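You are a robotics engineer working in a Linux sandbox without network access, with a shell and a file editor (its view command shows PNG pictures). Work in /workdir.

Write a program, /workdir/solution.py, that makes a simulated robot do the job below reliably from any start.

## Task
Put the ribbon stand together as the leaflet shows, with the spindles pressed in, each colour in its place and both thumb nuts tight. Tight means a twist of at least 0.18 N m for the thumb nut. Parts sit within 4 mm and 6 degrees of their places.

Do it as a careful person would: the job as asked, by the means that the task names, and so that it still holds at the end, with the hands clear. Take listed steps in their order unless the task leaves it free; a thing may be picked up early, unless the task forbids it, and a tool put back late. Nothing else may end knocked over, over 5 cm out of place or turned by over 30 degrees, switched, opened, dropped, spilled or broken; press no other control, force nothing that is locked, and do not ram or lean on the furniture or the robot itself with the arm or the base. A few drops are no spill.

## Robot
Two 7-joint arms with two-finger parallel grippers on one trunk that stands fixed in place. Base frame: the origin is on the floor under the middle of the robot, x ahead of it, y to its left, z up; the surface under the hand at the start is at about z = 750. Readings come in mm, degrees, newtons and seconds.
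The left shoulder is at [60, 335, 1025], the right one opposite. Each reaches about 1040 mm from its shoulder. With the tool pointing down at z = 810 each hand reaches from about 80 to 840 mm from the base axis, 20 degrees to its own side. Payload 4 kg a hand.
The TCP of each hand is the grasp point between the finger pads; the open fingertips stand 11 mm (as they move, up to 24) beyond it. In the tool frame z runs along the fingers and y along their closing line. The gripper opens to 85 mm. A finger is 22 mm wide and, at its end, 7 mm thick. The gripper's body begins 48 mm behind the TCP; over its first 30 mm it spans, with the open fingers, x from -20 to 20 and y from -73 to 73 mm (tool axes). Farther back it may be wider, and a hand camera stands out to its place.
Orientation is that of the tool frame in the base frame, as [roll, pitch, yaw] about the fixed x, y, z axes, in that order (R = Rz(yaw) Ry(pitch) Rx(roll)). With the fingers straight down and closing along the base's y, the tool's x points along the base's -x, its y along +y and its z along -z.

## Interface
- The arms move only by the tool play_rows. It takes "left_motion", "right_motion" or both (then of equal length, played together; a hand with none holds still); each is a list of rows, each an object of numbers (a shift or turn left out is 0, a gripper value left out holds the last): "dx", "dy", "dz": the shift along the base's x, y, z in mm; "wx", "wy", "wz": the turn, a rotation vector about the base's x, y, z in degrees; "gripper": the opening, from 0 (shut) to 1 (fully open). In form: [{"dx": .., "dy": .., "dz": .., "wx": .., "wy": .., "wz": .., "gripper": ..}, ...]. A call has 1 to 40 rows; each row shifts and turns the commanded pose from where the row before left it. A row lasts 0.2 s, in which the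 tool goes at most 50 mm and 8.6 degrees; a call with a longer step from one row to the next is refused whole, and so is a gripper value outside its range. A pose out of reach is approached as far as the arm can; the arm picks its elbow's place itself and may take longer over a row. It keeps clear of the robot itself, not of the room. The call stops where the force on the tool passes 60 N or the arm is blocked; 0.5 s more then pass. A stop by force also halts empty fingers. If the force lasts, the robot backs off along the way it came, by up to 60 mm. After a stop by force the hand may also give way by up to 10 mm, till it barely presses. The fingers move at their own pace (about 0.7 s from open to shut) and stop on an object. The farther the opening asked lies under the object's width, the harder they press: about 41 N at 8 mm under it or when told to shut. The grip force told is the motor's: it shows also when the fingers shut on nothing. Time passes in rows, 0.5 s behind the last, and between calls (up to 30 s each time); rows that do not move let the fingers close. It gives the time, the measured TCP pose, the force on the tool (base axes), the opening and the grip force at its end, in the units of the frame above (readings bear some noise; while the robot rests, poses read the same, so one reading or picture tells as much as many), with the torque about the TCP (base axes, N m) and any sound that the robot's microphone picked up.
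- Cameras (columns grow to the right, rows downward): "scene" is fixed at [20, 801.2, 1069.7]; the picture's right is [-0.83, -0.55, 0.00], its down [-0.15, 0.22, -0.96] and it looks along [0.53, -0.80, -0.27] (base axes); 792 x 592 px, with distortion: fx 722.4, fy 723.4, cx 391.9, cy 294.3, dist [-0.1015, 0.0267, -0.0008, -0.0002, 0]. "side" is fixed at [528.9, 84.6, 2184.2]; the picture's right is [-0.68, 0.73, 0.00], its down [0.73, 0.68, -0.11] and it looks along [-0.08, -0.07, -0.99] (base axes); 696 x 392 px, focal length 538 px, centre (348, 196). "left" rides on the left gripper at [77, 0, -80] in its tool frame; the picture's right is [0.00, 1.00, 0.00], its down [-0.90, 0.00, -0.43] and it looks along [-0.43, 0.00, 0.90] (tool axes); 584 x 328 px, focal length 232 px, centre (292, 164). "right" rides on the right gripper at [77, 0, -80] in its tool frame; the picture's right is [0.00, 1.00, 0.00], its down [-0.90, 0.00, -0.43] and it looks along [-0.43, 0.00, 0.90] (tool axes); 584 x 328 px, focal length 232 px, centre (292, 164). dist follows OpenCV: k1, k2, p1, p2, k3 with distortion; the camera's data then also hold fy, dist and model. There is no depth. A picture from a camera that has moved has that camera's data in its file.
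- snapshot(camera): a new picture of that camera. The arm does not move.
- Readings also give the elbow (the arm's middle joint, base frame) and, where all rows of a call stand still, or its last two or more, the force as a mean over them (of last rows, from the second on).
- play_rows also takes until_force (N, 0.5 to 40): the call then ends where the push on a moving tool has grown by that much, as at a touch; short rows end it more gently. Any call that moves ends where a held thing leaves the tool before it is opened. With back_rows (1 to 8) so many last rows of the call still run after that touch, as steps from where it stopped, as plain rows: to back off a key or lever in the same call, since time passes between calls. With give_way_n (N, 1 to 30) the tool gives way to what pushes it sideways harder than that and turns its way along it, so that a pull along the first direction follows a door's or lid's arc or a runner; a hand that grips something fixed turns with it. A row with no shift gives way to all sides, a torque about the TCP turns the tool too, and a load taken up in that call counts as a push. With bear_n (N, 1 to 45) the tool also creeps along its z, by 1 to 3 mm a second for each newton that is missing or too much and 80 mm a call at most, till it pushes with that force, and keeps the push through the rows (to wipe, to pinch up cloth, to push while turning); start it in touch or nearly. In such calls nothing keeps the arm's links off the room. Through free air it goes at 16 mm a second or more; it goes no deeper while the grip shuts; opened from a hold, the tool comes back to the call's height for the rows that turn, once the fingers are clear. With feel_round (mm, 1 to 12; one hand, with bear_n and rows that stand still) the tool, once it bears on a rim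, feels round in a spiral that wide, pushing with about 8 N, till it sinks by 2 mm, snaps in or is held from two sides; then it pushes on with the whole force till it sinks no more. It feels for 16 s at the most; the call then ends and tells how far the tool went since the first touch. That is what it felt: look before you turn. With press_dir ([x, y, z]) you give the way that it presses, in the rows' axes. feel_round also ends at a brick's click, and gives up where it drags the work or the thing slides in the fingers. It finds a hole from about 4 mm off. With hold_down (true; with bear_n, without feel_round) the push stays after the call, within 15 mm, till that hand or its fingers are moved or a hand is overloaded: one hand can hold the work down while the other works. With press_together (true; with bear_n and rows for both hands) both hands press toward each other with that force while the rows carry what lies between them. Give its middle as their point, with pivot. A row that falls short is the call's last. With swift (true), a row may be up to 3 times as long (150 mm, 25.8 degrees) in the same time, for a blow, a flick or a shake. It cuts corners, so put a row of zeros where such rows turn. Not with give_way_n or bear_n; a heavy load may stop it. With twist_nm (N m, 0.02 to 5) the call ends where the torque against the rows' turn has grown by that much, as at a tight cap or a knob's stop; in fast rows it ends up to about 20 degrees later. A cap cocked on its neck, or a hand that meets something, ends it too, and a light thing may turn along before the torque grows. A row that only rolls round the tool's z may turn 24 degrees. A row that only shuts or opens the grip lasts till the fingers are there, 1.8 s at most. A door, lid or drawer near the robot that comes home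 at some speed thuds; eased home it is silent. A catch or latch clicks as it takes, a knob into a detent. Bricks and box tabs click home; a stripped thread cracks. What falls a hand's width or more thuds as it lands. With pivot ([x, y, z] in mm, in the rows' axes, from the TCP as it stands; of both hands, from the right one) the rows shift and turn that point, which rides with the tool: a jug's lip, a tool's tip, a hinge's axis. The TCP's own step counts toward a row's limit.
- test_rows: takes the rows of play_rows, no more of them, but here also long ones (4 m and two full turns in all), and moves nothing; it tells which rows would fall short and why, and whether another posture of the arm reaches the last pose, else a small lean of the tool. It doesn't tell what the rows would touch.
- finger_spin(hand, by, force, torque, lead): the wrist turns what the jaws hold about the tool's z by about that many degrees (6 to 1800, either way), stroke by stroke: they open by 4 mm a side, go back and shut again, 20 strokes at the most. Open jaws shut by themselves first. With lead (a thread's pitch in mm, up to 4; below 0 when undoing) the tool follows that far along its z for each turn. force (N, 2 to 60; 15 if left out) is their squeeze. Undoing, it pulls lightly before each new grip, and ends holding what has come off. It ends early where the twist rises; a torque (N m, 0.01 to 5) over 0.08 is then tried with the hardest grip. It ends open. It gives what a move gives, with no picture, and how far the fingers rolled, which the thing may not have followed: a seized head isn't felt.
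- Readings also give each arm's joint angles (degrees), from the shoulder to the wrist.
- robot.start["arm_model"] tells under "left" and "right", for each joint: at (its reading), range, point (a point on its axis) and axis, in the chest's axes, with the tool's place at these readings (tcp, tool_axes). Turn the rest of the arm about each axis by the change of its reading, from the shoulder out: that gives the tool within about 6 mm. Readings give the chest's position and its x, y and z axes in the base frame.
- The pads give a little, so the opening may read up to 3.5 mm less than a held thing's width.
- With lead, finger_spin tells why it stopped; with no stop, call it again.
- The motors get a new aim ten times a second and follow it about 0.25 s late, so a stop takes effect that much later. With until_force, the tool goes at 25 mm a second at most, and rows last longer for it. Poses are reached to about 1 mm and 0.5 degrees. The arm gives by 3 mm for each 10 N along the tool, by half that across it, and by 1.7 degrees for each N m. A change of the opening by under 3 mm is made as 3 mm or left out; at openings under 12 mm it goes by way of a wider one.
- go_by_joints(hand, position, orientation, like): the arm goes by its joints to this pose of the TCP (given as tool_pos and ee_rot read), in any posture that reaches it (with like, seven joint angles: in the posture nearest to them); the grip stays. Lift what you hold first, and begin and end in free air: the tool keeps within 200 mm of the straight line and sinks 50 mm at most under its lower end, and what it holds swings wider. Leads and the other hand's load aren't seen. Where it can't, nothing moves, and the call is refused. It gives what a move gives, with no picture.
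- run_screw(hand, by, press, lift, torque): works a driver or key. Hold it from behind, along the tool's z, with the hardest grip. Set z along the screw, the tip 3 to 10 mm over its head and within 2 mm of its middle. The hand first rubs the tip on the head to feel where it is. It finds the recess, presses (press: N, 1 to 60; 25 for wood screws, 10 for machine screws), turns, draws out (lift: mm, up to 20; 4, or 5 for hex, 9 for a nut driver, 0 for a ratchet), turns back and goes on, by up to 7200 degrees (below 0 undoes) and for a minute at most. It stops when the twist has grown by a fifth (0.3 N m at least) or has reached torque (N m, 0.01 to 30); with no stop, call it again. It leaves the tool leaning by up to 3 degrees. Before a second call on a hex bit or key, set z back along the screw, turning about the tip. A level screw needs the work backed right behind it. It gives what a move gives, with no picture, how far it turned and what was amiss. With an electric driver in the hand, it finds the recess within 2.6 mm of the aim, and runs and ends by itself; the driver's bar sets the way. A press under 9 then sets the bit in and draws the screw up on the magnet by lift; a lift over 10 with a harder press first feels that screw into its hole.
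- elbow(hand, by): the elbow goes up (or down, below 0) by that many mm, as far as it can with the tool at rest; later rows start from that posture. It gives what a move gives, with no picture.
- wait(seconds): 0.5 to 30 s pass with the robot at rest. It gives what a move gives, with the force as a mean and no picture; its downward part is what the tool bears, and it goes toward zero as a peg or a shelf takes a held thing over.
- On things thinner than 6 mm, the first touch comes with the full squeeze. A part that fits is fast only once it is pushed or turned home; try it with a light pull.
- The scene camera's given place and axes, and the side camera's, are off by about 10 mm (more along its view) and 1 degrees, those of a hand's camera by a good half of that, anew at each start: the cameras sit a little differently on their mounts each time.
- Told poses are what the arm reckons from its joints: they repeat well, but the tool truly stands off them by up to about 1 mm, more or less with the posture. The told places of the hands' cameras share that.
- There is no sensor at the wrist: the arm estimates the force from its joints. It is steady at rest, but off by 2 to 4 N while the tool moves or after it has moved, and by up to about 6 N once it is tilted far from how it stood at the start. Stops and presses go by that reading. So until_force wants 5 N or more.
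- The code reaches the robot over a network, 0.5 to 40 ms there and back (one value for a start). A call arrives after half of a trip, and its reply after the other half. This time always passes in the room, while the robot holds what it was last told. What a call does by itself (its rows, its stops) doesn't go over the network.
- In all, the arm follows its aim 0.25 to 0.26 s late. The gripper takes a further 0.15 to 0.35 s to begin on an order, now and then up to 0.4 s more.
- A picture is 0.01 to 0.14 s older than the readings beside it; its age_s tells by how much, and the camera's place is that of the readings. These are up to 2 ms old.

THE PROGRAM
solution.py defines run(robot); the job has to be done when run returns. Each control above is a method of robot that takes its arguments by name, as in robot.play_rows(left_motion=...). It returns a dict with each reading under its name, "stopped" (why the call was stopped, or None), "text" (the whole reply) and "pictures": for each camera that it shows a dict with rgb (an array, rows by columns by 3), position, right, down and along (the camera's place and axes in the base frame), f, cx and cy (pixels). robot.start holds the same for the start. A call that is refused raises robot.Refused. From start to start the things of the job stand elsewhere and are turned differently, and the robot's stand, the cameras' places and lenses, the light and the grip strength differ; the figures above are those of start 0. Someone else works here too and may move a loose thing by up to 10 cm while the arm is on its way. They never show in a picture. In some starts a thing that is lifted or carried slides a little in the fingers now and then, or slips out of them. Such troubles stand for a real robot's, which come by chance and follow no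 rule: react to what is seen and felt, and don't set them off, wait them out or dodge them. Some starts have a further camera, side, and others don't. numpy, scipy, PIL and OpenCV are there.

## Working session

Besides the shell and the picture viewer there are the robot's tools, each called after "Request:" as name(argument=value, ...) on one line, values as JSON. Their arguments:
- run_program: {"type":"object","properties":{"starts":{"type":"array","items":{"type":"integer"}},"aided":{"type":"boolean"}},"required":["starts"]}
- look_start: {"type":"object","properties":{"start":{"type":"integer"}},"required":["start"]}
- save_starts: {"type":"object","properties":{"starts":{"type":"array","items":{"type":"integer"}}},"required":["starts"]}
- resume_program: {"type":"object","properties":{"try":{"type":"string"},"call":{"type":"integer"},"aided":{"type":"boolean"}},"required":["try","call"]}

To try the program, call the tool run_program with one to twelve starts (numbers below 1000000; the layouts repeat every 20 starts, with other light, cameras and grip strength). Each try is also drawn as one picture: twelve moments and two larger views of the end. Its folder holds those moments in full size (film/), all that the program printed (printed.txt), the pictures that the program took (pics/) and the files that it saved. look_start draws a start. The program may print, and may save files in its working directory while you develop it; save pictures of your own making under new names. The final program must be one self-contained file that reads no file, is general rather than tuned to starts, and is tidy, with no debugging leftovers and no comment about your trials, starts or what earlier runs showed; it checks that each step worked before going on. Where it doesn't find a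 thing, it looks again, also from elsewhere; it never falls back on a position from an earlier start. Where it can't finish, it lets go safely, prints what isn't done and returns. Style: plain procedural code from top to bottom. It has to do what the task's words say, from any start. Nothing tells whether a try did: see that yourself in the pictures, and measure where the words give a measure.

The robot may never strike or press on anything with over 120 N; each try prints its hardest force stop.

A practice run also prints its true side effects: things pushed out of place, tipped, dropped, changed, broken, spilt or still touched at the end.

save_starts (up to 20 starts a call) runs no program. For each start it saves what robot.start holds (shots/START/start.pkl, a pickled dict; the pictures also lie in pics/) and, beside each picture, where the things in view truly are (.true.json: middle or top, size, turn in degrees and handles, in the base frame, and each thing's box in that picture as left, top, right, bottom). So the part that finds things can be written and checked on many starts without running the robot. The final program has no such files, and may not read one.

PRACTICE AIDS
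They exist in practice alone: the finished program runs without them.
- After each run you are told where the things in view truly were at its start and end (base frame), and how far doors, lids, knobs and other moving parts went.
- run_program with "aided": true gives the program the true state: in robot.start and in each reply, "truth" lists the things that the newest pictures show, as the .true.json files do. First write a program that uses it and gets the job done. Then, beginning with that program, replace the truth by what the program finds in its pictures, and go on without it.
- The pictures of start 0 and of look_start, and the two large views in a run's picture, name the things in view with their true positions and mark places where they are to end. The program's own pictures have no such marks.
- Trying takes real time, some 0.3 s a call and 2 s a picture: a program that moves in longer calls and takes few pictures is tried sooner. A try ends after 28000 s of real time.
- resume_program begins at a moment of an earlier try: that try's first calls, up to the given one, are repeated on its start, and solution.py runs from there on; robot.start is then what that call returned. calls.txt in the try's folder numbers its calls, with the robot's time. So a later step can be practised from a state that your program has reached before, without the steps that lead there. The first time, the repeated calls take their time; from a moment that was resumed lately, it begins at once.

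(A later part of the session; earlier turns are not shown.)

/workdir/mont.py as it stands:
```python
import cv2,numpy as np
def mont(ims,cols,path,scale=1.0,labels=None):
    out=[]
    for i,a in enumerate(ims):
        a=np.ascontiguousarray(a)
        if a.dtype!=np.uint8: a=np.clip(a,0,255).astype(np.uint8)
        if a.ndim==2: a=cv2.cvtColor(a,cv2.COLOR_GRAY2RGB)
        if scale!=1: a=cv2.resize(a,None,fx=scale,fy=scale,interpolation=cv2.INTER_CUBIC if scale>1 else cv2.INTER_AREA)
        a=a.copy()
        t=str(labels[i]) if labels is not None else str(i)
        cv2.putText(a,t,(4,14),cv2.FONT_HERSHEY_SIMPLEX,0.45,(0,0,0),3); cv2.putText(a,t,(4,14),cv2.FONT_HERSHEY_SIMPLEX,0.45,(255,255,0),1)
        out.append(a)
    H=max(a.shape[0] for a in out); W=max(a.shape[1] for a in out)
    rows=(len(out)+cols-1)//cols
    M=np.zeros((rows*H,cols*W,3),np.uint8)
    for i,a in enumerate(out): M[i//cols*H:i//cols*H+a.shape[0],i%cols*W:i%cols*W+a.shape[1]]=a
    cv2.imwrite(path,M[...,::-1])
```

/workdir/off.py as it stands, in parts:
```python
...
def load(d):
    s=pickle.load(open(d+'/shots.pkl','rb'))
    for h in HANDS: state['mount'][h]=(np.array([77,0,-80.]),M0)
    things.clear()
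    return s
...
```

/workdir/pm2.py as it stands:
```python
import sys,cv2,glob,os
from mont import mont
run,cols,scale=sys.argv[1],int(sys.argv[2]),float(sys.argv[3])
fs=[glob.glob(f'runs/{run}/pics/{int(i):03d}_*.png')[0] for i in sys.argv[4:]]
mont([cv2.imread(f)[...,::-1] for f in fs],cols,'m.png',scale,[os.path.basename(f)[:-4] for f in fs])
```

Request:
run_program(starts=[175,186,187,188,189,190,191,192,193,194,195,196])

```text
start 175: the program ran to its end; ended at 1122 s after 487 calls; force stops 0; side effects: none; picture: runs/030_start175/film.png
truly, at the start (base frame, mm): ribbon stand base middle [615.0, 0.0, 818.0], turned -90.0 degrees; white ribbon spool middle [566.0, 360.0, 775.0], turned -92.0 degrees; red ribbon spool middle [480.0, -403.0, 764.0], turned -90.0 degrees; pink ribbon spool middle [486.0, 407.0, 764.0], turned -92.0 degrees; yellow ribbon spool middle [573.0, -366.0, 768.0], turned 71.0 degrees; green ribbon spool middle [479.0, 232.0, 768.0], turned -92.0 degrees; purple ribbon spool middle [480.0, -227.0, 768.0], turned -90.0 degrees; black ribbon spool middle [482.0, 319.0, 764.0], turned -92.0 degrees; orange ribbon spool middle [562.0, -271.0, 764.0], turned -90.0 degrees; blue ribbon spool middle [480.0, -315.0, 764.0], turned -90.0 degrees; brown ribbon spool middle [562.0, 272.0, 764.0], turned -92.0 degrees; ribbon guide middle [638.0, -315.0, 774.0], turned -90.0 degrees; top bar middle [457.0, 8.0, 756.0], turned 81.0 degrees; spindle middle [636.0, 403.0, 813.0], turned -92.0 degrees; spindle middle [634.0, 348.0, 813.0], turned -92.0 degrees; spindle middle [631.0, 293.0, 813.0], turned -92.0 degrees
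truly, at the end (base frame, mm): ribbon stand base middle [615.0, 0.0, 818.0], turned -90.0 degrees; white ribbon spool middle [634.0, 81.0, 795.0], turned -119.0 degrees; red ribbon spool middle [633.0, 81.0, 827.0], turned -69.0 degrees; pink ribbon spool middle [634.0, 81.0, 848.0], turned -110.0 degrees; yellow ribbon spool middle [632.0, -1.0, 788.0], turned 70.0 degrees; green ribbon spool middle [634.0, -1.0, 816.0], turned -93.0 degrees; purple ribbon spool middle [633.0, -1.0, 844.0], turned -90.0 degrees; black ribbon spool middle [633.0, -82.0, 785.0], turned -96.0 degrees; orange ribbon spool middle [633.0, -83.0, 806.0], turned -83.0 degrees; blue ribbon spool middle [632.0, -83.0, 827.0], turned -77.0 degrees; brown ribbon spool middle [634.0, -83.0, 848.0], turned -97.0 degrees; ribbon guide middle [573.0, -1.0, 791.0], turned -90.0 degrees; top bar middle [633.0, 1.0, 871.0], turned 90.0 degrees; spindle middle [633.0, 82.0, 817.0], turned -97.0 degrees; spindle middle [633.0, 0.0, 817.0], turned -102.0 degrees; spindle middle [633.0, -82.0, 817.0], turned -93.0 degrees
The ribbon stand is put together.

start 186: the program ran to its end; ended at 1025 s after 426 calls; force stops 0; side effects: none; picture: runs/030_start186/film.png
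truly, at the start (base frame, mm): ribbon stand base middle [665.0, 50.0, 818.0], turned -90.0 degrees; white ribbon spool middle [617.0, 453.0, 775.0], turned -113.0 degrees; red ribbon spool middle [530.0, -353.0, 764.0], turned -90.0 degrees; pink ribbon spool middle [521.0, 454.0, 764.0], turned -36.0 degrees; yellow ribbon spool middle [602.0, -318.0, 768.0], turned 8.0 degrees; green ribbon spool middle [530.0, 277.0, 768.0], turned -90.0 degrees; purple ribbon spool middle [530.0, -177.0, 768.0], turned -90.0 degrees; black ribbon spool middle [530.0, 365.0, 764.0], turned -90.0 degrees; orange ribbon spool middle [612.0, -221.0, 764.0], turned -90.0 degrees; blue ribbon spool middle [530.0, -265.0, 764.0], turned -90.0 degrees; brown ribbon spool middle [612.0, 321.0, 764.0], turned -90.0 degrees; ribbon guide middle [688.0, -265.0, 774.0], turned -90.0 degrees; top bar middle [523.0, 56.0, 756.0], turned -88.0 degrees; spindle middle [680.0, 455.0, 813.0], turned -90.0 degrees; spindle middle [680.0, 400.0, 813.0], turned -90.0 degrees; spindle middle [680.0, 345.0, 813.0], turned -90.0 degrees
truly, at the end (base frame, mm): ribbon stand base middle [665.0, 50.0, 818.0], turned -90.0 degrees; white ribbon spool middle [683.0, 133.0, 795.0], turned -143.0 degrees; red ribbon spool middle [683.0, 132.0, 827.0], turned -83.0 degrees; pink ribbon spool middle [683.0, 133.0, 848.0], turned -60.0 degrees; yellow ribbon spool middle [682.0, 49.0, 788.0], turned 7.0 degrees; green ribbon spool middle [682.0, 50.0, 816.0], turned -92.0 degrees; purple ribbon spool middle [682.0, 50.0, 844.0], turned -91.0 degrees; black ribbon spool middle [682.0, -31.0, 785.0], turned -109.0 degrees; orange ribbon spool middle [683.0, -33.0, 806.0], turned -69.0 degrees; blue ribbon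 spool middle [683.0, -33.0, 827.0], turned -73.0 degrees; brown ribbon spool middle [683.0, -33.0, 848.0], turned -88.0 degrees; ribbon guide middle [623.0, 50.0, 791.0], turned -90.0 degrees; top bar middle [683.0, 51.0, 871.0], turned -90.0 degrees; spindle middle [683.0, -32.0, 817.0], turned -99.0 degrees; spindle middle [683.0, 132.0, 817.0], turned -90.0 degrees; spindle middle [683.0, 50.0, 817.0], turned -74.0 degrees
The ribbon stand is put together.

start 187: the program ran to its end; ended at 1005 s after 419 calls; force stops 0; side effects: none; picture: runs/030_start187/film.png
truly, at the start (base frame, mm): ribbon stand base middle [615.0, 0.0, 818.0], turned -90.0 degrees; white ribbon spool middle [562.0, 359.0, 775.0], turned -90.0 degrees; red ribbon spool middle [472.0, -400.0, 764.0], turned -90.0 degrees; pink ribbon spool middle [480.0, 403.0, 764.0], turned -90.0 degrees; yellow ribbon spool middle [554.0, -356.0, 768.0], turned -90.0 degrees; green ribbon spool middle [480.0, 227.0, 768.0], turned -90.0 degrees; purple ribbon spool middle [473.0, -224.0, 768.0], turned -90.0 degrees; black ribbon spool middle [480.0, 315.0, 764.0], turned -90.0 degrees; orange ribbon spool middle [554.0, -268.0, 764.0], turned -90.0 degrees; blue ribbon spool middle [472.0, -312.0, 764.0], turned -90.0 degrees; brown ribbon spool middle [562.0, 271.0, 764.0], turned -90.0 degrees; ribbon guide middle [630.0, -313.0, 774.0], turned -90.0 degrees; top bar middle [483.0, -12.0, 756.0], turned -91.0 degrees; spindle middle [630.0, 405.0, 813.0], turned -90.0 degrees; spindle middle [630.0, 350.0, 813.0], turned -90.0 degrees; spindle middle [630.0, 295.0, 813.0], turned -90.0 degrees
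truly, at the end (base frame, mm): ribbon stand base middle [615.0, 0.0, 818.0], turned -90.0 degrees; white ribbon spool middle [633.0, 82.0, 795.0], turned -108.0 degrees; red ribbon spool middle [633.0, 82.0, 827.0], turned -69.0 degrees; pink ribbon spool middle [633.0, 83.0, 848.0], turned -107.0 degrees; yellow ribbon spool middle [633.0, 0.0, 788.0], turned -91.0 degrees; green ribbon spool middle [633.0, 0.0, 816.0], turned -90.0 degrees; purple ribbon spool middle [633.0, 0.0, 844.0], turned -91.0 degrees; black ribbon spool middle [633.0, -82.0, 785.0], turned -98.0 degrees; orange ribbon spool middle [633.0, -83.0, 806.0], turned -75.0 degrees; blue ribbon spool middle [633.0, -83.0, 827.0], turned -78.0 degrees; brown ribbon spool middle [633.0, -82.0, 848.0], turned -95.0 degrees; ribbon guide middle [573.0, -1.0, 791.0], turned -90.0 degrees; top bar middle [633.0, 0.0, 871.0], turned -90.0 degrees; spindle middle [633.0, -82.0, 817.0], turned -94.0 degrees; spindle middle [633.0, 82.0, 817.0], turned -99.0 degrees; spindle middle [633.0, 0.0, 817.0], turned -93.0 degrees
The ribbon stand is put together.

start 188: the program ran to its end; ended at 1336 s after 532 calls; force stops 0; side effects: none; picture: runs/030_start188/film.png
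truly, at the start (base frame, mm): ribbon stand base middle [615.0, 100.0, 818.0], turned -90.0 degrees; white ribbon spool middle [562.0, 459.0, 775.0], turned -90.0 degrees; red ribbon spool middle [480.0, -303.0, 764.0], turned -90.0 degrees; pink ribbon spool middle [480.0, 503.0, 764.0], turned -90.0 degrees; yellow ribbon spool middle [570.0, -280.0, 768.0], turned -35.0 degrees; green ribbon spool middle [480.0, 327.0, 768.0], turned -90.0 degrees; purple ribbon spool middle [480.0, -127.0, 768.0], turned -90.0 degrees; black ribbon spool middle [480.0, 415.0, 764.0], turned -90.0 degrees; orange ribbon spool middle [562.0, -171.0, 764.0], turned -90.0 degrees; blue ribbon spool middle [480.0, -215.0, 764.0], turned -90.0 degrees; brown ribbon spool middle [562.0, 371.0, 764.0], turned -90.0 degrees; ribbon guide middle [638.0, -215.0, 774.0], turned -90.0 degrees; top bar middle [466.0, 83.0, 756.0], turned -86.0 degrees; spindle middle [630.0, 505.0, 813.0], turned -90.0 degrees; spindle middle [630.0, 450.0, 813.0], turned -90.0 degrees; spindle middle [630.0, 395.0, 813.0], turned -90.0 degrees
truly, at the end (base frame, mm): ribbon stand base middle [615.0, 100.0, 818.0], turned -90.0 degrees; white ribbon spool middle [634.0, 182.0, 795.0], turned -87.0 degrees; red ribbon spool middle [633.0, 182.0, 827.0], turned -84.0 degrees; pink ribbon spool middle [633.0, 182.0, 848.0], turned -86.0 degrees; yellow ribbon spool middle [633.0, 99.0, 788.0], turned -37.0 degrees; green ribbon spool middle [633.0, 101.0, 816.0], turned -103.0 degrees; purple ribbon spool middle [634.0, 100.0, 844.0], turned -88.0 degrees; black ribbon spool middle [632.0, 18.0, 785.0], turned -114.0 degrees; orange ribbon spool middle [633.0, 17.0, 806.0], turned -88.0 degrees; blue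 ribbon spool middle [633.0, 17.0, 827.0], turned -90.0 degrees; brown ribbon spool middle [633.0, 17.0, 848.0], turned -107.0 degrees; ribbon guide middle [573.0, 100.0, 791.0], turned -90.0 degrees; top bar middle [634.0, 99.0, 871.0], turned -90.0 degrees; spindle middle [633.0, 18.0, 817.0], turned -103.0 degrees; spindle middle [633.0, 100.0, 817.0], turned -61.0 degrees; spindle middle [633.0, 182.0, 817.0], turned -95.0 degrees
The ribbon stand is put together.

start 189: the program ran to its end; ended at 1012 s after 415 calls; force stops 0; side effects: none; picture: runs/030_start189/film.png
truly, at the start (base frame, mm): ribbon stand base middle [565.0, 100.0, 818.0], turned -90.0 degrees; white ribbon spool middle [512.0, 459.0, 775.0], turned -90.0 degrees; red ribbon spool middle [430.0, -303.0, 764.0], turned -90.0 degrees; pink ribbon spool middle [430.0, 503.0, 764.0], turned -90.0 degrees; yellow ribbon spool middle [512.0, -259.0, 768.0], turned -90.0 degrees; green ribbon spool middle [430.0, 327.0, 768.0], turned -90.0 degrees; purple ribbon spool middle [430.0, -127.0, 768.0], turned -90.0 degrees; black ribbon spool middle [430.0, 415.0, 764.0], turned -90.0 degrees; orange ribbon spool middle [512.0, -171.0, 764.0], turned -90.0 degrees; blue ribbon spool middle [430.0, -215.0, 764.0], turned -90.0 degrees; brown ribbon spool middle [512.0, 371.0, 764.0], turned -90.0 degrees; ribbon guide middle [588.0, -215.0, 774.0], turned -90.0 degrees; top bar middle [425.0, 100.0, 756.0], turned -90.0 degrees; spindle middle [580.0, 505.0, 813.0], turned -90.0 degrees; spindle middle [580.0, 450.0, 813.0], turned -90.0 degrees; spindle middle [580.0, 395.0, 813.0], turned -90.0 degrees
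truly, at the end (base frame, mm): ribbon stand base middle [565.0, 100.0, 818.0], turned -90.0 degrees; white ribbon spool middle [583.0, 183.0, 795.0], turned -123.0 degrees; red ribbon spool middle [582.0, 181.0, 827.0], turned -90.0 degrees; pink ribbon spool middle [583.0, 182.0, 848.0], turned -91.0 degrees; yellow ribbon spool middle [583.0, 99.0, 788.0], turned -89.0 degrees; green ribbon spool middle [583.0, 99.0, 816.0], turned -97.0 degrees; purple ribbon spool middle [583.0, 100.0, 844.0], turned -87.0 degrees; black ribbon spool middle [583.0, 18.0, 785.0], turned -118.0 degrees; orange ribbon spool middle [583.0, 17.0, 806.0], turned -85.0 degrees; blue ribbon spool middle [583.0, 17.0, 827.0], turned -90.0 degrees; brown ribbon spool middle [583.0, 18.0, 848.0], turned -110.0 degrees; ribbon guide middle [523.0, 99.0, 791.0], turned -90.0 degrees; top bar middle [583.0, 99.0, 871.0], turned -90.0 degrees; spindle middle [583.0, 18.0, 817.0], turned -117.0 degrees; spindle middle [583.0, 100.0, 817.0], turned -87.0 degrees; spindle middle [583.0, 182.0, 817.0], turned -89.0 degrees
The ribbon stand is put together.

start 190: the program ran to its end; ended at 1022 s after 418 calls; force stops 0; side effects: none; picture: runs/030_start190/film.png
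truly, at the start (base frame, mm): ribbon stand base middle [615.0, 100.0, 818.0], turned -90.0 degrees; white ribbon spool middle [562.0, 459.0, 775.0], turned -90.0 degrees; red ribbon spool middle [473.0, -309.0, 764.0], turned -92.0 degrees; pink ribbon spool middle [480.0, 503.0, 764.0], turned -90.0 degrees; yellow ribbon spool middle [556.0, -267.0, 768.0], turned -92.0 degrees; green ribbon spool middle [480.0, 327.0, 768.0], turned -90.0 degrees; purple ribbon spool middle [478.0, -133.0, 768.0], turned -92.0 degrees; black ribbon spool middle [480.0, 415.0, 764.0], turned -90.0 degrees; orange ribbon spool middle [559.0, -179.0, 764.0], turned -92.0 degrees; blue ribbon spool middle [476.0, -221.0, 764.0], turned -92.0 degrees; brown ribbon spool middle [562.0, 371.0, 764.0], turned -90.0 degrees; ribbon guide middle [634.0, -226.0, 774.0], turned -92.0 degrees; top bar middle [457.0, 109.0, 756.0], turned -92.0 degrees; spindle middle [630.0, 505.0, 813.0], turned -90.0 degrees; spindle middle [630.0, 450.0, 813.0], turned -90.0 degrees; spindle middle [630.0, 395.0, 813.0], turned -90.0 degrees
truly, at the end (base frame, mm): ribbon stand base middle [615.0, 100.0, 818.0], turned -90.0 degrees; white ribbon spool middle [634.0, 182.0, 795.0], turned -128.0 degrees; red ribbon spool middle [633.0, 182.0, 827.0], turned -86.0 degrees; pink ribbon spool middle [634.0, 182.0, 848.0], turned -87.0 degrees; yellow ribbon spool middle [633.0, 100.0, 788.0], turned -87.0 degrees; green ribbon spool middle [634.0, 101.0, 816.0], turned -95.0 degrees; purple ribbon spool middle [634.0, 100.0, 844.0], turned -90.0 degrees; black ribbon spool middle [633.0, 18.0, 785.0], turned -113.0 degrees; orange ribbon spool middle [633.0, 17.0, 806.0], turned -85.0 degrees;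 blue ribbon spool middle [634.0, 17.0, 827.0], turned -84.0 degrees; brown ribbon spool middle [634.0, 17.0, 848.0], turned -107.0 degrees; ribbon guide middle [573.0, 100.0, 791.0], turned -90.0 degrees; top bar middle [634.0, 99.0, 871.0], turned -90.0 degrees; spindle middle [633.0, 18.0, 817.0], turned -104.0 degrees; spindle middle [633.0, 100.0, 817.0], turned -91.0 degrees; spindle middle [633.0, 182.0, 817.0], turned -95.0 degrees
The ribbon stand is put together.

start 191: the program ran to its end; ended at 1142 s after 653 calls; force stops 0; side effects: none; picture: runs/030_start191/film.png
truly, at the start (base frame, mm): ribbon stand base middle [678.0, 13.0, 818.0], turned -177.0 degrees; white ribbon spool middle [562.0, 359.0, 775.0], turned -90.0 degrees; red ribbon spool middle [480.0, -403.0, 764.0], turned -90.0 degrees; pink ribbon spool middle [480.0, 403.0, 764.0], turned -90.0 degrees; yellow ribbon spool middle [562.0, -359.0, 768.0], turned -90.0 degrees; green ribbon spool middle [480.0, 227.0, 768.0], turned -90.0 degrees; purple ribbon spool middle [480.0, -227.0, 768.0], turned -90.0 degrees; black ribbon spool middle [480.0, 315.0, 764.0], turned -90.0 degrees; orange ribbon spool middle [562.0, -271.0, 764.0], turned -90.0 degrees; blue ribbon spool middle [480.0, -315.0, 764.0], turned -90.0 degrees; brown ribbon spool middle [562.0, 271.0, 764.0], turned -90.0 degrees; ribbon guide middle [638.0, -315.0, 774.0], turned -90.0 degrees; top bar middle [461.0, 5.0, 756.0], turned -91.0 degrees; spindle middle [630.0, 405.0, 813.0], turned -90.0 degrees; spindle middle [630.0, 350.0, 813.0], turned -90.0 degrees; spindle middle [630.0, 295.0, 813.0], turned -90.0 degrees
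truly, at the end (base frame, mm): ribbon stand base middle [678.0, 14.0, 818.0], turned -177.0 degrees; white ribbon spool middle [761.0, 0.0, 795.0], turned -96.0 degrees; red ribbon spool middle [762.0, 0.0, 827.0], turned -87.0 degrees; pink ribbon spool middle [762.0, 0.0, 848.0], turned -90.0 degrees; yellow ribbon spool middle [679.0, -4.0, 788.0], turned -76.0 degrees; green ribbon spool middle [680.0, -4.0, 816.0], turned -99.0 degrees; purple ribbon spool middle [680.0, -5.0, 844.0], turned -92.0 degrees; black ribbon spool middle [597.0, -8.0, 785.0], turned -88.0 degrees; orange ribbon spool middle [598.0, -8.0, 806.0], turned -88.0 degrees; blue ribbon spool middle [597.0, -8.0, 827.0], turned -83.0 degrees; brown ribbon spool middle [597.0, -9.0, 848.0], turned -92.0 degrees; ribbon guide middle [676.0, 56.0, 791.0], turned -177.0 degrees; top bar middle [680.0, -4.0, 871.0], turned -177.0 degrees; spindle middle [597.0, -8.0, 817.0], turned -88.0 degrees; spindle middle [761.0, 0.0, 817.0], turned -45.0 degrees; spindle middle [679.0, -4.0, 817.0], turned -91.0 degrees
The ribbon stand is put together.

start 192: the program ran to its end; ended at 1074 s after 589 calls; force stops 0; side effects: none; picture: runs/030_start192/film.png
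truly, at the start (base frame, mm): ribbon stand base middle [665.0, 150.0, 818.0], turned -90.0 degrees; white ribbon spool middle [612.0, 509.0, 775.0], turned -90.0 degrees; red ribbon spool middle [525.0, -261.0, 764.0], turned -90.0 degrees; pink ribbon spool middle [530.0, 553.0, 764.0], turned -90.0 degrees; yellow ribbon spool middle [603.0, -251.0, 768.0], turned -11.0 degrees; green ribbon spool middle [530.0, 377.0, 768.0], turned -90.0 degrees; purple ribbon spool middle [525.0, -85.0, 768.0], turned -90.0 degrees; black ribbon spool middle [539.0, 481.0, 764.0], turned -87.0 degrees; orange ribbon spool middle [607.0, -129.0, 764.0], turned -90.0 degrees; blue ribbon spool middle [525.0, -173.0, 764.0], turned -90.0 degrees; brown ribbon spool middle [612.0, 421.0, 764.0], turned -90.0 degrees; ribbon guide middle [683.0, -173.0, 774.0], turned -90.0 degrees; top bar middle [519.0, 137.0, 756.0], turned -91.0 degrees; spindle middle [680.0, 555.0, 813.0], turned -90.0 degrees; spindle middle [680.0, 500.0, 813.0], turned -90.0 degrees; spindle middle [680.0, 445.0, 813.0], turned -90.0 degrees
truly, at the end (base frame, mm): ribbon stand base middle [665.0, 149.0, 818.0], turned -90.0 degrees; white ribbon spool middle [684.0, 232.0, 795.0], turned -124.0 degrees; red ribbon spool middle [684.0, 232.0, 827.0], turned -112.0 degrees; pink ribbon spool middle [684.0, 232.0, 848.0], turned -85.0 degrees; yellow ribbon spool middle [683.0, 150.0, 788.0], turned -14.0 degrees; green ribbon spool middle [684.0, 149.0, 816.0], turned -96.0 degrees; purple ribbon spool middle [684.0, 149.0, 844.0], turned -88.0 degrees; black ribbon spool middle [684.0, 68.0, 785.0], turned -99.0 degrees; orange ribbon spool middle [684.0, 67.0, 806.0], turned -90.0 degrees; blue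 ribbon spool middle [684.0, 67.0, 827.0], turned -89.0 degrees; brown ribbon spool middle [684.0, 67.0, 848.0], turned -106.0 degrees; ribbon guide middle [624.0, 149.0, 791.0], turned -90.0 degrees; top bar middle [684.0, 149.0, 871.0], turned -90.0 degrees; spindle middle [683.0, 149.0, 817.0], turned -95.0 degrees; spindle middle [683.0, 231.0, 817.0], turned -90.0 degrees; spindle middle [683.0, 67.0, 817.0], turned -99.0 degrees
The ribbon stand is put together.

start 193: the program ran to its end; ended at 1152 s after 643 calls; force stops 0; side effects: none; picture: runs/030_start193/film.png
truly, at the start (base frame, mm): ribbon stand base middle [685.0, 37.0, 818.0], turned 168.0 degrees; white ribbon spool middle [562.0, 409.0, 775.0], turned -90.0 degrees; red ribbon spool middle [480.0, -353.0, 764.0], turned -90.0 degrees; pink ribbon spool middle [480.0, 453.0, 764.0], turned -90.0 degrees; yellow ribbon spool middle [560.0, -351.0, 768.0], turned 113.0 degrees; green ribbon spool middle [480.0, 277.0, 768.0], turned -90.0 degrees; purple ribbon spool middle [480.0, -177.0, 768.0], turned -90.0 degrees; black ribbon spool middle [480.0, 365.0, 764.0], turned -90.0 degrees; orange ribbon spool middle [562.0, -221.0, 764.0], turned -90.0 degrees; blue ribbon spool middle [480.0, -265.0, 764.0], turned -90.0 degrees; brown ribbon spool middle [562.0, 321.0, 764.0], turned -90.0 degrees; ribbon guide middle [638.0, -265.0, 774.0], turned -90.0 degrees; top bar middle [463.0, 34.0, 756.0], turned -89.0 degrees; spindle middle [630.0, 455.0, 813.0], turned -90.0 degrees; spindle middle [630.0, 400.0, 813.0], turned -90.0 degrees; spindle middle [630.0, 345.0, 813.0], turned -90.0 degrees
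truly, at the end (base frame, mm): ribbon stand base middle [684.0, 34.0, 818.0], turned 167.0 degrees; white ribbon spool middle [759.0, -1.0, 795.0], turned -109.0 degrees; red ribbon spool middle [759.0, -2.0, 827.0], turned -87.0 degrees; pink ribbon spool middle [759.0, -1.0, 848.0], turned -92.0 degrees; yellow ribbon spool middle [679.0, 16.0, 788.0], turned 112.0 degrees; green ribbon spool middle [679.0, 17.0, 816.0], turned -95.0 degrees; purple ribbon spool middle [679.0, 17.0, 844.0], turned -91.0 degrees; black ribbon spool middle [600.0, 35.0, 785.0], turned -90.0 degrees; orange ribbon spool middle [599.0, 35.0, 806.0], turned -91.0 degrees; blue ribbon spool middle [599.0, 34.0, 827.0], turned -89.0 degrees; brown ribbon spool middle [599.0, 35.0, 848.0], turned -93.0 degrees; ribbon guide middle [693.0, 75.0, 791.0], turned 167.0 degrees; top bar middle [681.0, 17.0, 871.0], turned -13.0 degrees; spindle middle [600.0, 35.0, 817.0], turned -91.0 degrees; spindle middle [680.0, 16.0, 817.0], turned -100.0 degrees; spindle middle [760.0, -2.0, 817.0], turned -126.0 degrees
The ribbon stand is put together.

start 194: the program ran to its end; ended at 1069 s after 447 calls; force stops 0; side effects: none; picture: runs/030_start194/film.png
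truly, at the start (base frame, mm): ribbon stand base middle [665.0, 50.0, 818.0], turned -90.0 degrees; white ribbon spool middle [625.0, 455.0, 775.0], turned -174.0 degrees; red ribbon spool middle [530.0, -353.0, 764.0], turned -90.0 degrees; pink ribbon spool middle [537.0, 449.0, 764.0], turned -89.0 degrees; yellow ribbon spool middle [635.0, -331.0, 768.0], turned -2.0 degrees; green ribbon spool middle [540.0, 273.0, 768.0], turned -89.0 degrees; purple ribbon spool middle [530.0, -177.0, 768.0], turned -90.0 degrees; black ribbon spool middle [538.0, 361.0, 764.0], turned -89.0 degrees; orange ribbon spool middle [612.0, -221.0, 764.0], turned -90.0 degrees; blue ribbon spool middle [530.0, -265.0, 764.0], turned -90.0 degrees; brown ribbon spool middle [621.0, 318.0, 764.0], turned -89.0 degrees; ribbon guide middle [688.0, -265.0, 774.0], turned -90.0 degrees; top bar middle [511.0, 36.0, 756.0], turned -90.0 degrees; spindle middle [687.0, 453.0, 813.0], turned -89.0 degrees; spindle middle [688.0, 398.0, 813.0], turned -89.0 degrees; spindle middle [689.0, 343.0, 813.0], turned -89.0 degrees
truly, at the end (base frame, mm): ribbon stand base middle [665.0, 50.0, 818.0], turned -90.0 degrees; white ribbon spool middle [684.0, 132.0, 795.0], turned -170.0 degrees; red ribbon spool middle [683.0, 132.0, 827.0], turned -83.0 degrees; pink ribbon spool middle [684.0, 131.0, 848.0], turned -113.0 degrees; yellow ribbon spool middle [683.0, 49.0, 788.0], turned -2.0 degrees; green ribbon spool middle [684.0, 50.0, 816.0], turned -90.0 degrees; purple ribbon spool middle [684.0, 49.0, 844.0], turned -91.0 degrees; black ribbon spool middle [684.0, -32.0, 785.0], turned -106.0 degrees; orange ribbon spool middle [683.0, -33.0, 806.0], turned -70.0 degrees; blue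 ribbon spool middle [683.0, -33.0, 827.0], turned -73.0 degrees; brown ribbon spool middle [684.0, -32.0, 848.0], turned -94.0 degrees; ribbon guide middle [623.0, 49.0, 791.0], turned -90.0 degrees; top bar middle [684.0, 49.0, 871.0], turned -90.0 degrees; spindle middle [683.0, -32.0, 817.0], turned -99.0 degrees; spindle middle [683.0, 132.0, 817.0], turned -89.0 degrees; spindle middle [683.0, 50.0, 817.0], turned -90.0 degrees
The ribbon stand is put together.

start 195: the program ran to its end; ended at 1025 s after 425 calls; force stops 0; side effects: none; picture: runs/030_start195/film.png
truly, at the start (base frame, mm): ribbon stand base middle [615.0, 0.0, 818.0], turned -90.0 degrees; white ribbon spool middle [566.0, 360.0, 775.0], turned -92.0 degrees; red ribbon spool middle [480.0, -403.0, 764.0], turned -90.0 degrees; pink ribbon spool middle [486.0, 407.0, 764.0], turned -92.0 degrees; yellow ribbon spool middle [573.0, -366.0, 768.0], turned 71.0 degrees; green ribbon spool middle [479.0, 232.0, 768.0], turned -92.0 degrees; purple ribbon spool middle [480.0, -227.0, 768.0], turned -90.0 degrees; black ribbon spool middle [482.0, 319.0, 764.0], turned -92.0 degrees; orange ribbon spool middle [562.0, -271.0, 764.0], turned -90.0 degrees; blue ribbon spool middle [480.0, -315.0, 764.0], turned -90.0 degrees; brown ribbon spool middle [562.0, 272.0, 764.0], turned -92.0 degrees; ribbon guide middle [638.0, -315.0, 774.0], turned -90.0 degrees; top bar middle [457.0, 8.0, 756.0], turned 81.0 degrees; spindle middle [636.0, 403.0, 813.0], turned -92.0 degrees; spindle middle [634.0, 348.0, 813.0], turned -92.0 degrees; spindle middle [631.0, 293.0, 813.0], turned -92.0 degrees
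truly, at the end (base frame, mm): ribbon stand base middle [615.0, 0.0, 818.0], turned -90.0 degrees; white ribbon spool middle [632.0, 82.0, 795.0], turned -110.0 degrees; red ribbon spool middle [633.0, 81.0, 827.0], turned -69.0 degrees; pink ribbon spool middle [633.0, 82.0, 848.0], turned -110.0 degrees; yellow ribbon spool middle [633.0, -1.0, 788.0], turned 71.0 degrees; green ribbon spool middle [633.0, 0.0, 816.0], turned -93.0 degrees; purple ribbon spool middle [632.0, -1.0, 844.0], turned -90.0 degrees; black ribbon spool middle [633.0, -82.0, 785.0], turned -102.0 degrees; orange ribbon spool middle [632.0, -83.0, 806.0], turned -82.0 degrees; blue ribbon spool middle [633.0, -83.0, 827.0], turned -77.0 degrees; brown ribbon spool middle [633.0, -82.0, 848.0], turned -97.0 degrees; ribbon guide middle [573.0, 0.0, 791.0], turned -90.0 degrees; top bar middle [633.0, 0.0, 871.0], turned 90.0 degrees; spindle middle [633.0, -82.0, 817.0], turned -96.0 degrees; spindle middle [633.0, 82.0, 817.0], turned -100.0 degrees; spindle middle [633.0, 0.0, 817.0], turned -96.0 degrees
The ribbon stand is put together.

start 196: the program ran to its end; ended at 1085 s after 599 calls; force stops 0; side effects: none; picture: runs/030_start196/film.png
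truly, at the start (base frame, mm): ribbon stand base middle [665.0, 100.0, 818.0], turned -90.0 degrees; white ribbon spool middle [612.0, 459.0, 775.0], turned -90.0 degrees; red ribbon spool middle [530.0, -303.0, 764.0], turned -90.0 degrees; pink ribbon spool middle [530.0, 503.0, 764.0], turned -90.0 degrees; yellow ribbon spool middle [620.0, -305.0, 768.0], turned -165.0 degrees; green ribbon spool middle [530.0, 327.0, 768.0], turned -90.0 degrees; purple ribbon spool middle [530.0, -127.0, 768.0], turned -90.0 degrees; black ribbon spool middle [530.0, 415.0, 764.0], turned -90.0 degrees; orange ribbon spool middle [612.0, -171.0, 764.0], turned -90.0 degrees; blue ribbon spool middle [530.0, -215.0, 764.0], turned -90.0 degrees; brown ribbon spool middle [612.0, 371.0, 764.0], turned -90.0 degrees; ribbon guide middle [688.0, -215.0, 774.0], turned -90.0 degrees; top bar middle [515.0, 101.0, 756.0], turned -90.0 degrees; spindle middle [680.0, 505.0, 813.0], turned -90.0 degrees; spindle middle [680.0, 450.0, 813.0], turned -90.0 degrees; spindle middle [680.0, 395.0, 813.0], turned -90.0 degrees
truly, at the end (base frame, mm): ribbon stand base middle [665.0, 100.0, 818.0], turned -90.0 degrees; white ribbon spool middle [683.0, 182.0, 795.0], turned -129.0 degrees; red ribbon spool middle [684.0, 182.0, 827.0], turned -2.0 degrees; pink ribbon spool middle [684.0, 182.0, 848.0], turned -92.0 degrees; yellow ribbon spool middle [683.0, 100.0, 788.0], turned -140.0 degrees; green ribbon spool middle [683.0, 100.0, 816.0], turned -94.0 degrees; purple ribbon spool middle [683.0, 100.0, 844.0], turned -90.0 degrees; black ribbon spool middle [683.0, 18.0, 785.0], turned -112.0 degrees; orange ribbon spool middle [683.0, 18.0, 806.0], turned -76.0 degrees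; blue ribbon spool middle [684.0, 18.0, 827.0], turned -92.0 degrees; brown ribbon spool middle [683.0, 18.0, 848.0], turned -105.0 degrees; ribbon guide middle [623.0, 100.0, 791.0], turned -90.0 degrees; top bar middle [683.0, 100.0, 871.0], turned -90.0 degrees; spindle middle [683.0, 18.0, 817.0], turned -101.0 degrees; spindle middle [683.0, 182.0, 817.0], turned -98.0 degrees; spindle middle [683.0, 100.0, 817.0], turned -92.0 degrees
The ribbon stand is put together.
```

```bash
cd /workdir && python3 - <<'E'
import glob,os,json,cv2
from mont import mont
ims=[];lab=[]
for d in sorted(glob.glob('runs/030_start*')):
    fs=sorted(glob.glob(d+'/pics/*.png'))[4:]
    L=open(d+'/calls.txt').read().split('\n')
    spins=[l.split()[1] for l in L if 'finger_spin' in l]
    print(d[-3:],'pics',len(fs),'spins',spins)
    ims.append(cv2.imread(fs[-1])[...,::-1]); lab.append(d[-3:]+' '+os.path.basename(fs[-1])[:-4])
mont(ims,3,'m.png',.9,lab)
for s in (175,188,194,186,195):
    fs=sorted(glob.glob(f'runs/030_start{s}/pics/*.png'))[4:]
    print(s,' '.join(f"{os.path.basename(f)[:5]}({p[0]:.0f},{p[1]:.0f},{p[2]:.0f})" for f in fs for p in [json.load(open(f[:-3]+'json'))['position']]) if s in (175,188,194) else '')
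E
ls runs/030_start188/film
```

```text
175 pics 120 spins ['758.4', '818.4', '883.1', '992.9', '1052.8', '1117.1']
186 pics 93 spins ['664.4', '724.7', '789.4', '891.6', '953.7', '1019.6']
187 pics 90 spins ['650.5', '710.9', '775.1', '876.4', '935.8', '1000.2']
188 pics 124 spins ['976.3', '1036.6', '1101.2', '1205.1', '1265.8', '1330.7']
189 pics 90 spins ['652.8', '713.4', '778.6', '880.9', '941.6', '1006.1']
190 pics 90 spins ['662.6', '722.8', '787.7', '890.2', '950.1', '1015.9']
191 pics 90 spins ['1010.5', '1070.8', '1135.9']
192 pics 90 spins ['635.4', '695.7', '760.1']
193 pics 90 spins ['1019.6', '1080.2', '1145.5']
194 pics 98 spins ['700.9', '761.4', '827.0', '936.9', '997.0', '1063.1']
195 pics 92 spins ['653.0', '713.1', '777.4', '879.9', '939.7', '1007.3', '1019.5']
196 pics 92 spins ['647.0', '706.5', '771.0']
175 003_l(576,320,1125) 006_r(577,-200,1124) 008_l(485,346,1036) 011_l(572,314,1010) 013_l(484,283,1035) 015_l(508,344,1023) 018_l(486,289,1035) 020_l(564,277,1009) 023_l(496,326,1032) 025_l(555,270,1053) 028_l(548,350,1053) 030_r(487,-286,1035) 033_r(576,-317,1010) 035_r(486,-348,1035) 038_r(560,-356,1052) 040_r(558,-283,1052) 046_l(583,417,1047) 048_l(669,575,1047) 051_l(551,550,1047) 053_l(710,465,1047) 057_r(606,-167,1046) 059_r(666,2,1046) 062_r(545,-32,1047) 064_r(714,-96,1046) 068_l(546,148,1046) 071_l(698,243,1046) 073_l(584,280,1047) 075_l(679,126,1047) 078_l(460,422,1046) 080_l(512,579,1047) 082_l(409,548,1048) 085_l(564,474,1047) 088_r(466,-169,1047) 091_r(508,7,1046) 093_r(392,-42,1048) 095_r(566,-83,1046) 099_l(422,146,1047) 101_l(550,237,1047) 104_l(462,273,1047) 106_l(522,122,1047) 108_l(682,368,1013) 112_l(699,362,995) 120_l(691,32,1070) 123_l(693,32,953) 136_l(683,32,1024) 138_l(660,331,1024) 141_l(692,324,1004) 149_l(692,-24,1082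) 153_l(692,-25,964) 163_l(665,-20,1034) 165_l(635,287,1032) 168_l(678,276,1012) 176_l(680,-100,1088) 179_l(681,-100,971) 192_l(637,-89,1041) 195_l(625,322,1014) 198_l(633,323,917) 205_l(676,18,1028) 213_l(667,22,1024) 217_r(648,-339,1013) 220_r(646,-338,903) 227_r(705,29,1013) 235_r(703,27,1024) 238_l(512,294,1024) 242_l(535,283,907) 249_l(677,-127,1017) 257_l(655,-110,1034) 260_r(523,-387,1023) 263_r(539,-379,906) 271_r(680,125,1015) 278_r(659,105,1033) 282_l(539,190,1014) 285_l(546,193,903) 292_l(698,-39,1014) 300_l(680,-35,1025) 303_r(627,-222,1013) 306_r(622,-222,896) 314_r(686,-25,1007) 321_r(679,-34,1024) 324_l(552,374,1014) 328_l(557,378,896) 335_l(691,33,1008) 342_l(666,46,1024) 346_r(549,-189,1014) 349_r(546,-188,904) 356_r(702,38,1012) 363_r(684,27,1023) 366_r(548,-270,1014) 369_r(543,-271,896) 376_r(685,-25,1007) 383_r(676,-39,1023) 387_l(592,247,1024) 390_l(617,239,906) 397_l(684,-120,1018) 404_l(650,-102,1034) 408_r(642,-237,1012) 411_r(638,-278,916) 418_r(574,33,1031) 421_r(574,39,928) 436_r(460,76,1023) 438_r(571,107,1023) 440_r(470,88,1013) 443_r(469,86,885) 446_r(525,80,1013) 449_r(520,20,885) 457_r(634,22,1006) 460_r(633,24,1006) 467_r(566,43,1024) 470_l(707,220,1014) 473_l(710,226,890) 481_l(707,116,1008) 484_l(709,117,1008) 491_l(665,120,1023) 493_l(706,106,1026) 505_l(599,199,1031) 508_l(642,206,907) 515_l(677,-151,1028) 518_l(679,-153,1027) 526_l(628,-137,1043) 529_r(707,-107,1026)
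188 003_l(576,319,1125) 006_r(575,-199,1124) 008_l(528,426,1034) 011_l(617,394,1010) 013_l(528,364,1036) 016_l(598,360,1053) 018_l(600,433,1052) 021_r(485,-190,1035) 023_r(572,-222,1009) 026_r(483,-256,1035) 028_r(559,-267,1052) 031_r(549,-192,1051) 037_l(687,359,1013) 040_l(694,351,996) 049_l(694,133,1070) 052_l(695,132,953) 064_l(699,131,1022) 066_l(690,420,1013) 070_l(700,412,995) 082_l(703,60,1024) 084_l(711,121,1024) 087_l(672,168,1024) 089_l(559,52,1048) 091_l(725,121,1047) 094_l(611,189,1048) 096_l(681,23,1047) 100_r(597,108,1014) 104_r(595,104,914) 118_r(572,-504,1012) 121_r(582,-560,837) 125_r(537,-511,1047) 127_r(639,-364,1046) 129_r(572,-343,1047) 131_r(620,-517,1046) 134_r(574,-504,1014) 137_r(580,-587,836) 140_r(495,-469,1047) 143_r(664,-408,1047) 145_r(526,-365,1047) 147_r(665,-480,1047) 150_r(575,-504,1013) 153_r(582,-530,838) 156_r(510,-491,1046) 158_r(657,-387,1046) 161_r(545,-350,1046) 163_r(649,-498,1046) 166_r(587,-345,1013) 169_r(574,-368,892) 182_r(500,-345,1013) 186_r(496,-321,836) 193_r(628,109,1086) 195_r(609,60,1061) 198_r(611,60,942) 211_r(599,24,1053) 214_l(668,496,1024) 218_l(692,488,1005) 225_l(690,-13,1081) 228_l(689,-14,964) 238_l(674,-2,1034) 240_l(637,436,1013) 243_l(636,434,918) 246_l(636,550,1014) 249_l(637,549,919) 257_l(686,238,1028) 264_l(681,238,1024) 267_r(610,-265,1023) 270_r(624,-247,914) 278_r(688,132,1023) 285_r(669,113,1033) 288_l(553,377,1014) 291_l(548,376,897) 299_l(680,-44,1007) 306_l(680,-41,1024) 309_r(484,-336,1038) 313_r(505,-282,921) 320_r(657,204,1030) 327_r(618,161,1047) 331_l(555,296,1014) 334_l(552,293,904) 341_l(701,61,1014) 348_l(691,68,1024) 351_r(624,-124,1012) 355_r(618,-118,895) 362_r(684,74,1006) 369_r(681,61,1023) 372_l(544,553,1013) 375_l(542,549,897) 383_l(691,233,1007) 390_l(674,218,1024) 392_l(549,-168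,1014) 395_l(546,-169,904) 402_l(701,60,1014) 410_l(684,72,1024) 413_r(537,-160,1014) 416_r(531,-158,897) 423_r(685,75,1006) 430_r(676,56,1024) 434_l(637,335,1014) 437_l(632,333,896) 444_l(688,-36,1007) 451_l(674,-20,1024) 454_r(646,-138,1013) 457_r(637,-178,914) 465_r(573,137,1032) 468_r(572,142,928) 485_r(466,178,1020) 487_r(572,202,1020) 491_l(476,-2,1014) 494_l(472,4,884) 501_l(634,22,1006) 504_l(634,19,1006) 513_l(569,52,1024) 515_l(718,342,1014) 518_l(713,339,890) 525_l(712,227,1008) 529_l(712,227,1008) 536_l(676,232,1023) 538_l(710,216,1027) 550_l(642,304,1024) 553_l(659,300,900) 560_l(695,-44,1019) 563_l(696,-43,1019) 570_l(658,-35,1034) 573_r(701,4,1026)
194 003_l(576,319,1124) 006_r(576,-199,1124) 008_l(545,396,1035) 011_l(635,364,1010) 013_l(545,333,1035) 016_l(615,331,1054) 018_l(620,404,1053) 021_r(538,-233,1035) 023_r(627,-263,1009) 026_r(536,-295,1034) 028_r(609,-299,1053) 031_r(612,-227,1053) 037_l(743,364,1014) 040_l(750,354,995) 049_l(747,85,1071) 052_l(748,88,954) 064_l(749,89,1025) 066_l(723,332,1024) 070_l(746,316,1005) 079_l(740,22,1080) 082_l(740,22,964) 093_l(723,33,1035) 095_l(697,452,1030) 099_l(733,434,1013) 107_l(725,-58,1088) 111_l(725,-57,971) 124_l(695,-37,1041) 126_l(696,433,1015) 129_l(696,428,918) 140_l(587,375,1047) 142_l(686,526,1047) 144_l(551,517,1047) 146_l(703,419,1046) 149_l(672,500,1014) 152_l(675,499,918) 160_l(727,193,1028) 168_l(723,193,1024) 171_r(558,-351,1042) 175_r(648,-327,933) 182_r(694,53,1041) 190_r(613,32,1053) 194_l(578,341,1024) 197_l(593,328,906) 205_l(729,-79,1017) 212_l(714,-61,1034) 216_r(504,-365,1038) 219_r(558,-336,920) 226_r(709,152,1030) 234_r(665,121,1048) 237_l(579,252,1023) 241_l(593,238,913) 248_l(736,14,1024) 256_l(716,32,1033) 259_r(643,-188,1023) 262_r(659,-178,906) 270_r(709,27,1016) 277_r(698,5,1034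) 281_l(614,426,1014) 284_l(608,422,897) 291_l(741,78,1007) 299_l(725,97,1024) 301_l(567,-204,1023) 304_l(578,-218,913) 311_l(732,7,1024) 319_l(708,30,1033) 322_r(564,-233,1024) 325_r(578,-223,907) 333_r(716,22,1016) 340_r(700,-1,1034) 343_l(635,314,1031) 346_l(662,289,914) 354_l(724,-66,1024) 361_l(690,-37,1042) 364_r(686,-188,1013) 368_r(688,-229,916) 375_r(622,87,1032) 378_r(625,90,928) 396_r(507,126,1024) 398_r(618,160,1024) 401_l(515,-49,1014) 404_l(510,14,884) 412_l(684,26,1006) 415_l(682,25,1006) 422_l(618,4,1024) 424_l(776,286,1014) 427_l(770,281,890) 435_l(758,173,1008) 438_l(760,173,1008) 448_l(720,181,1025) 450_l(758,162,1026) 462_l(667,255,1032) 465_l(703,252,907) 472_l(724,-112,1027) 475_l(723,-111,1027) 482_l(689,-85,1041) 484_l(686,-89,1041) 486_l(596,-53,1041) 489_r(756,-52,1028)
186 
195 
00_0s.png
01_40s.png
02_74s.png
03_110s.png
04_169s.png
05_271s.png
06_384s.png
07_531s.png
08_655s.png
09_900s.png
10_1101s.png
11_1336s.png
```

View /workdir/m.png

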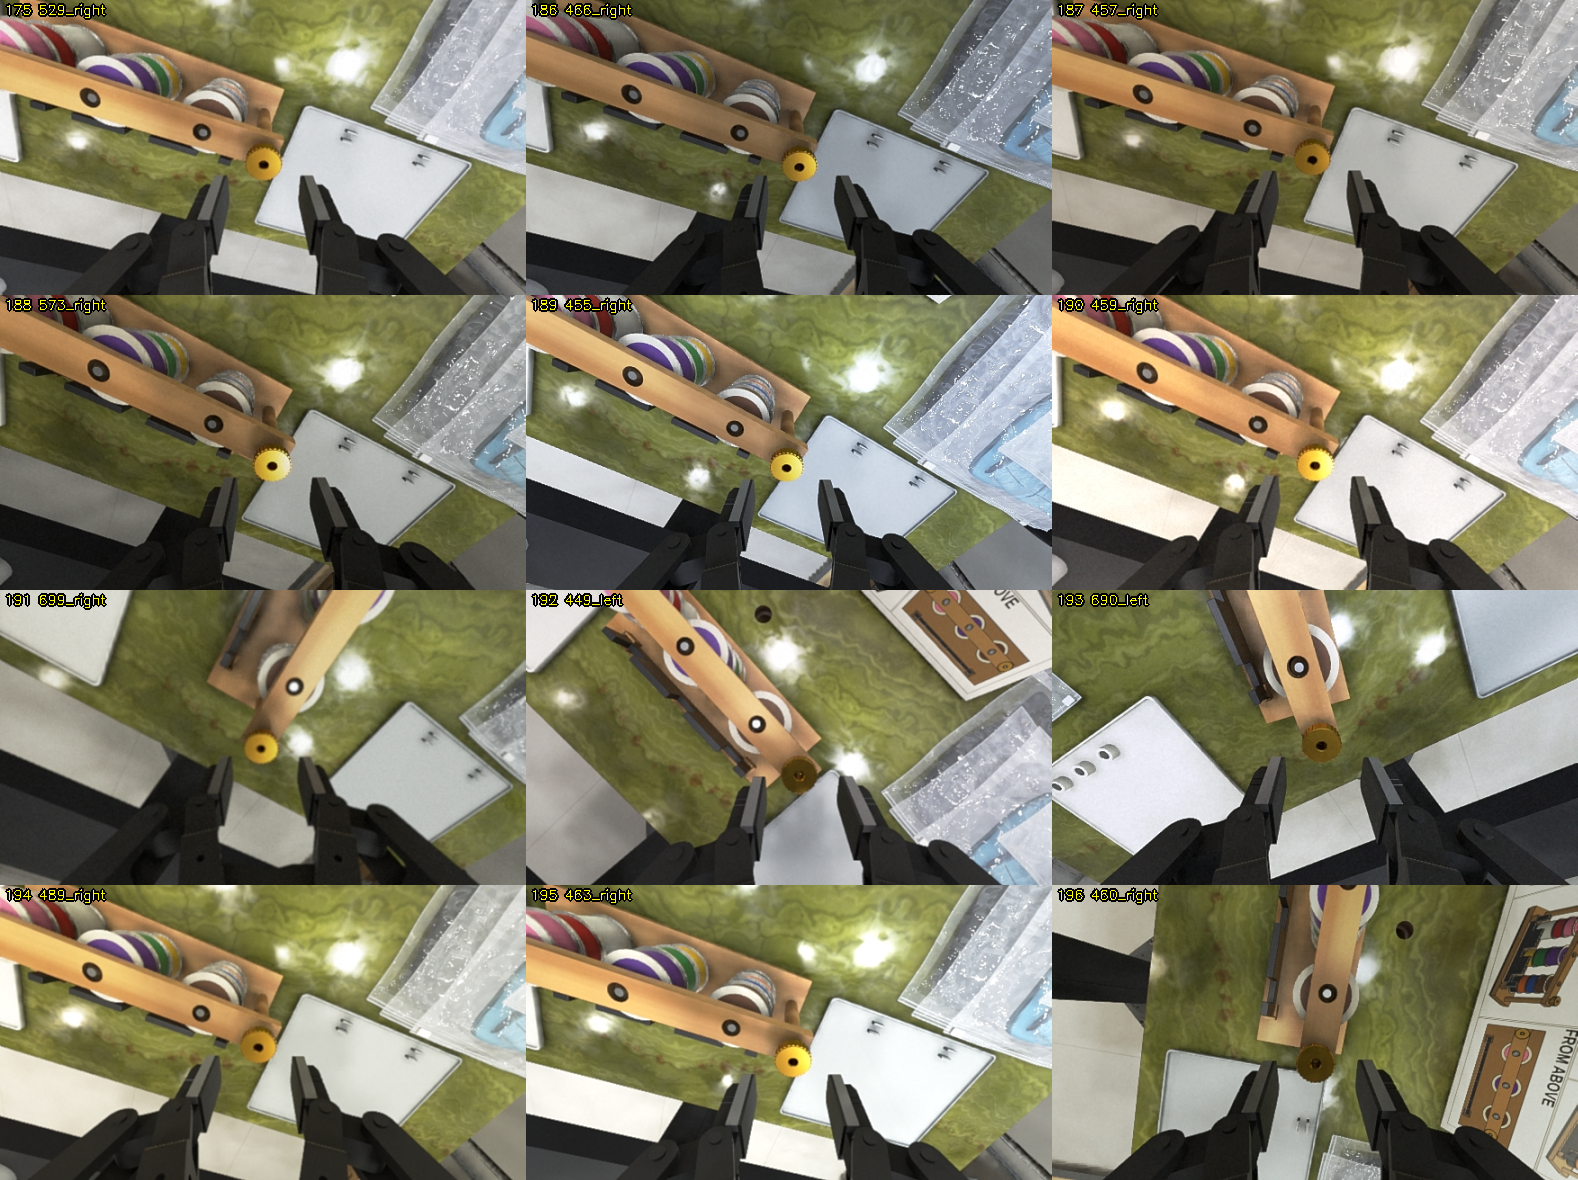

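```bash
cd /workdir && python3 pm2.py 030_start188 3 0.8 70 82 89 104 118 121 137 153 169 186 193 211 && cp m.png m1.png && python3 pm2.py 030_start194 3 0.8 126 129 140 144 149 152 && cp m.png m2.png && python3 pm2.py 030_start175 3 0.8 13 46 48 78 195 198; python3 -c "
import cv2,numpy as np
cv2.imwrite('m.png',np.vstack([cv2.imread('m2.png'),cv2.imread('m.png')]))"
```

```text
(no output)
```

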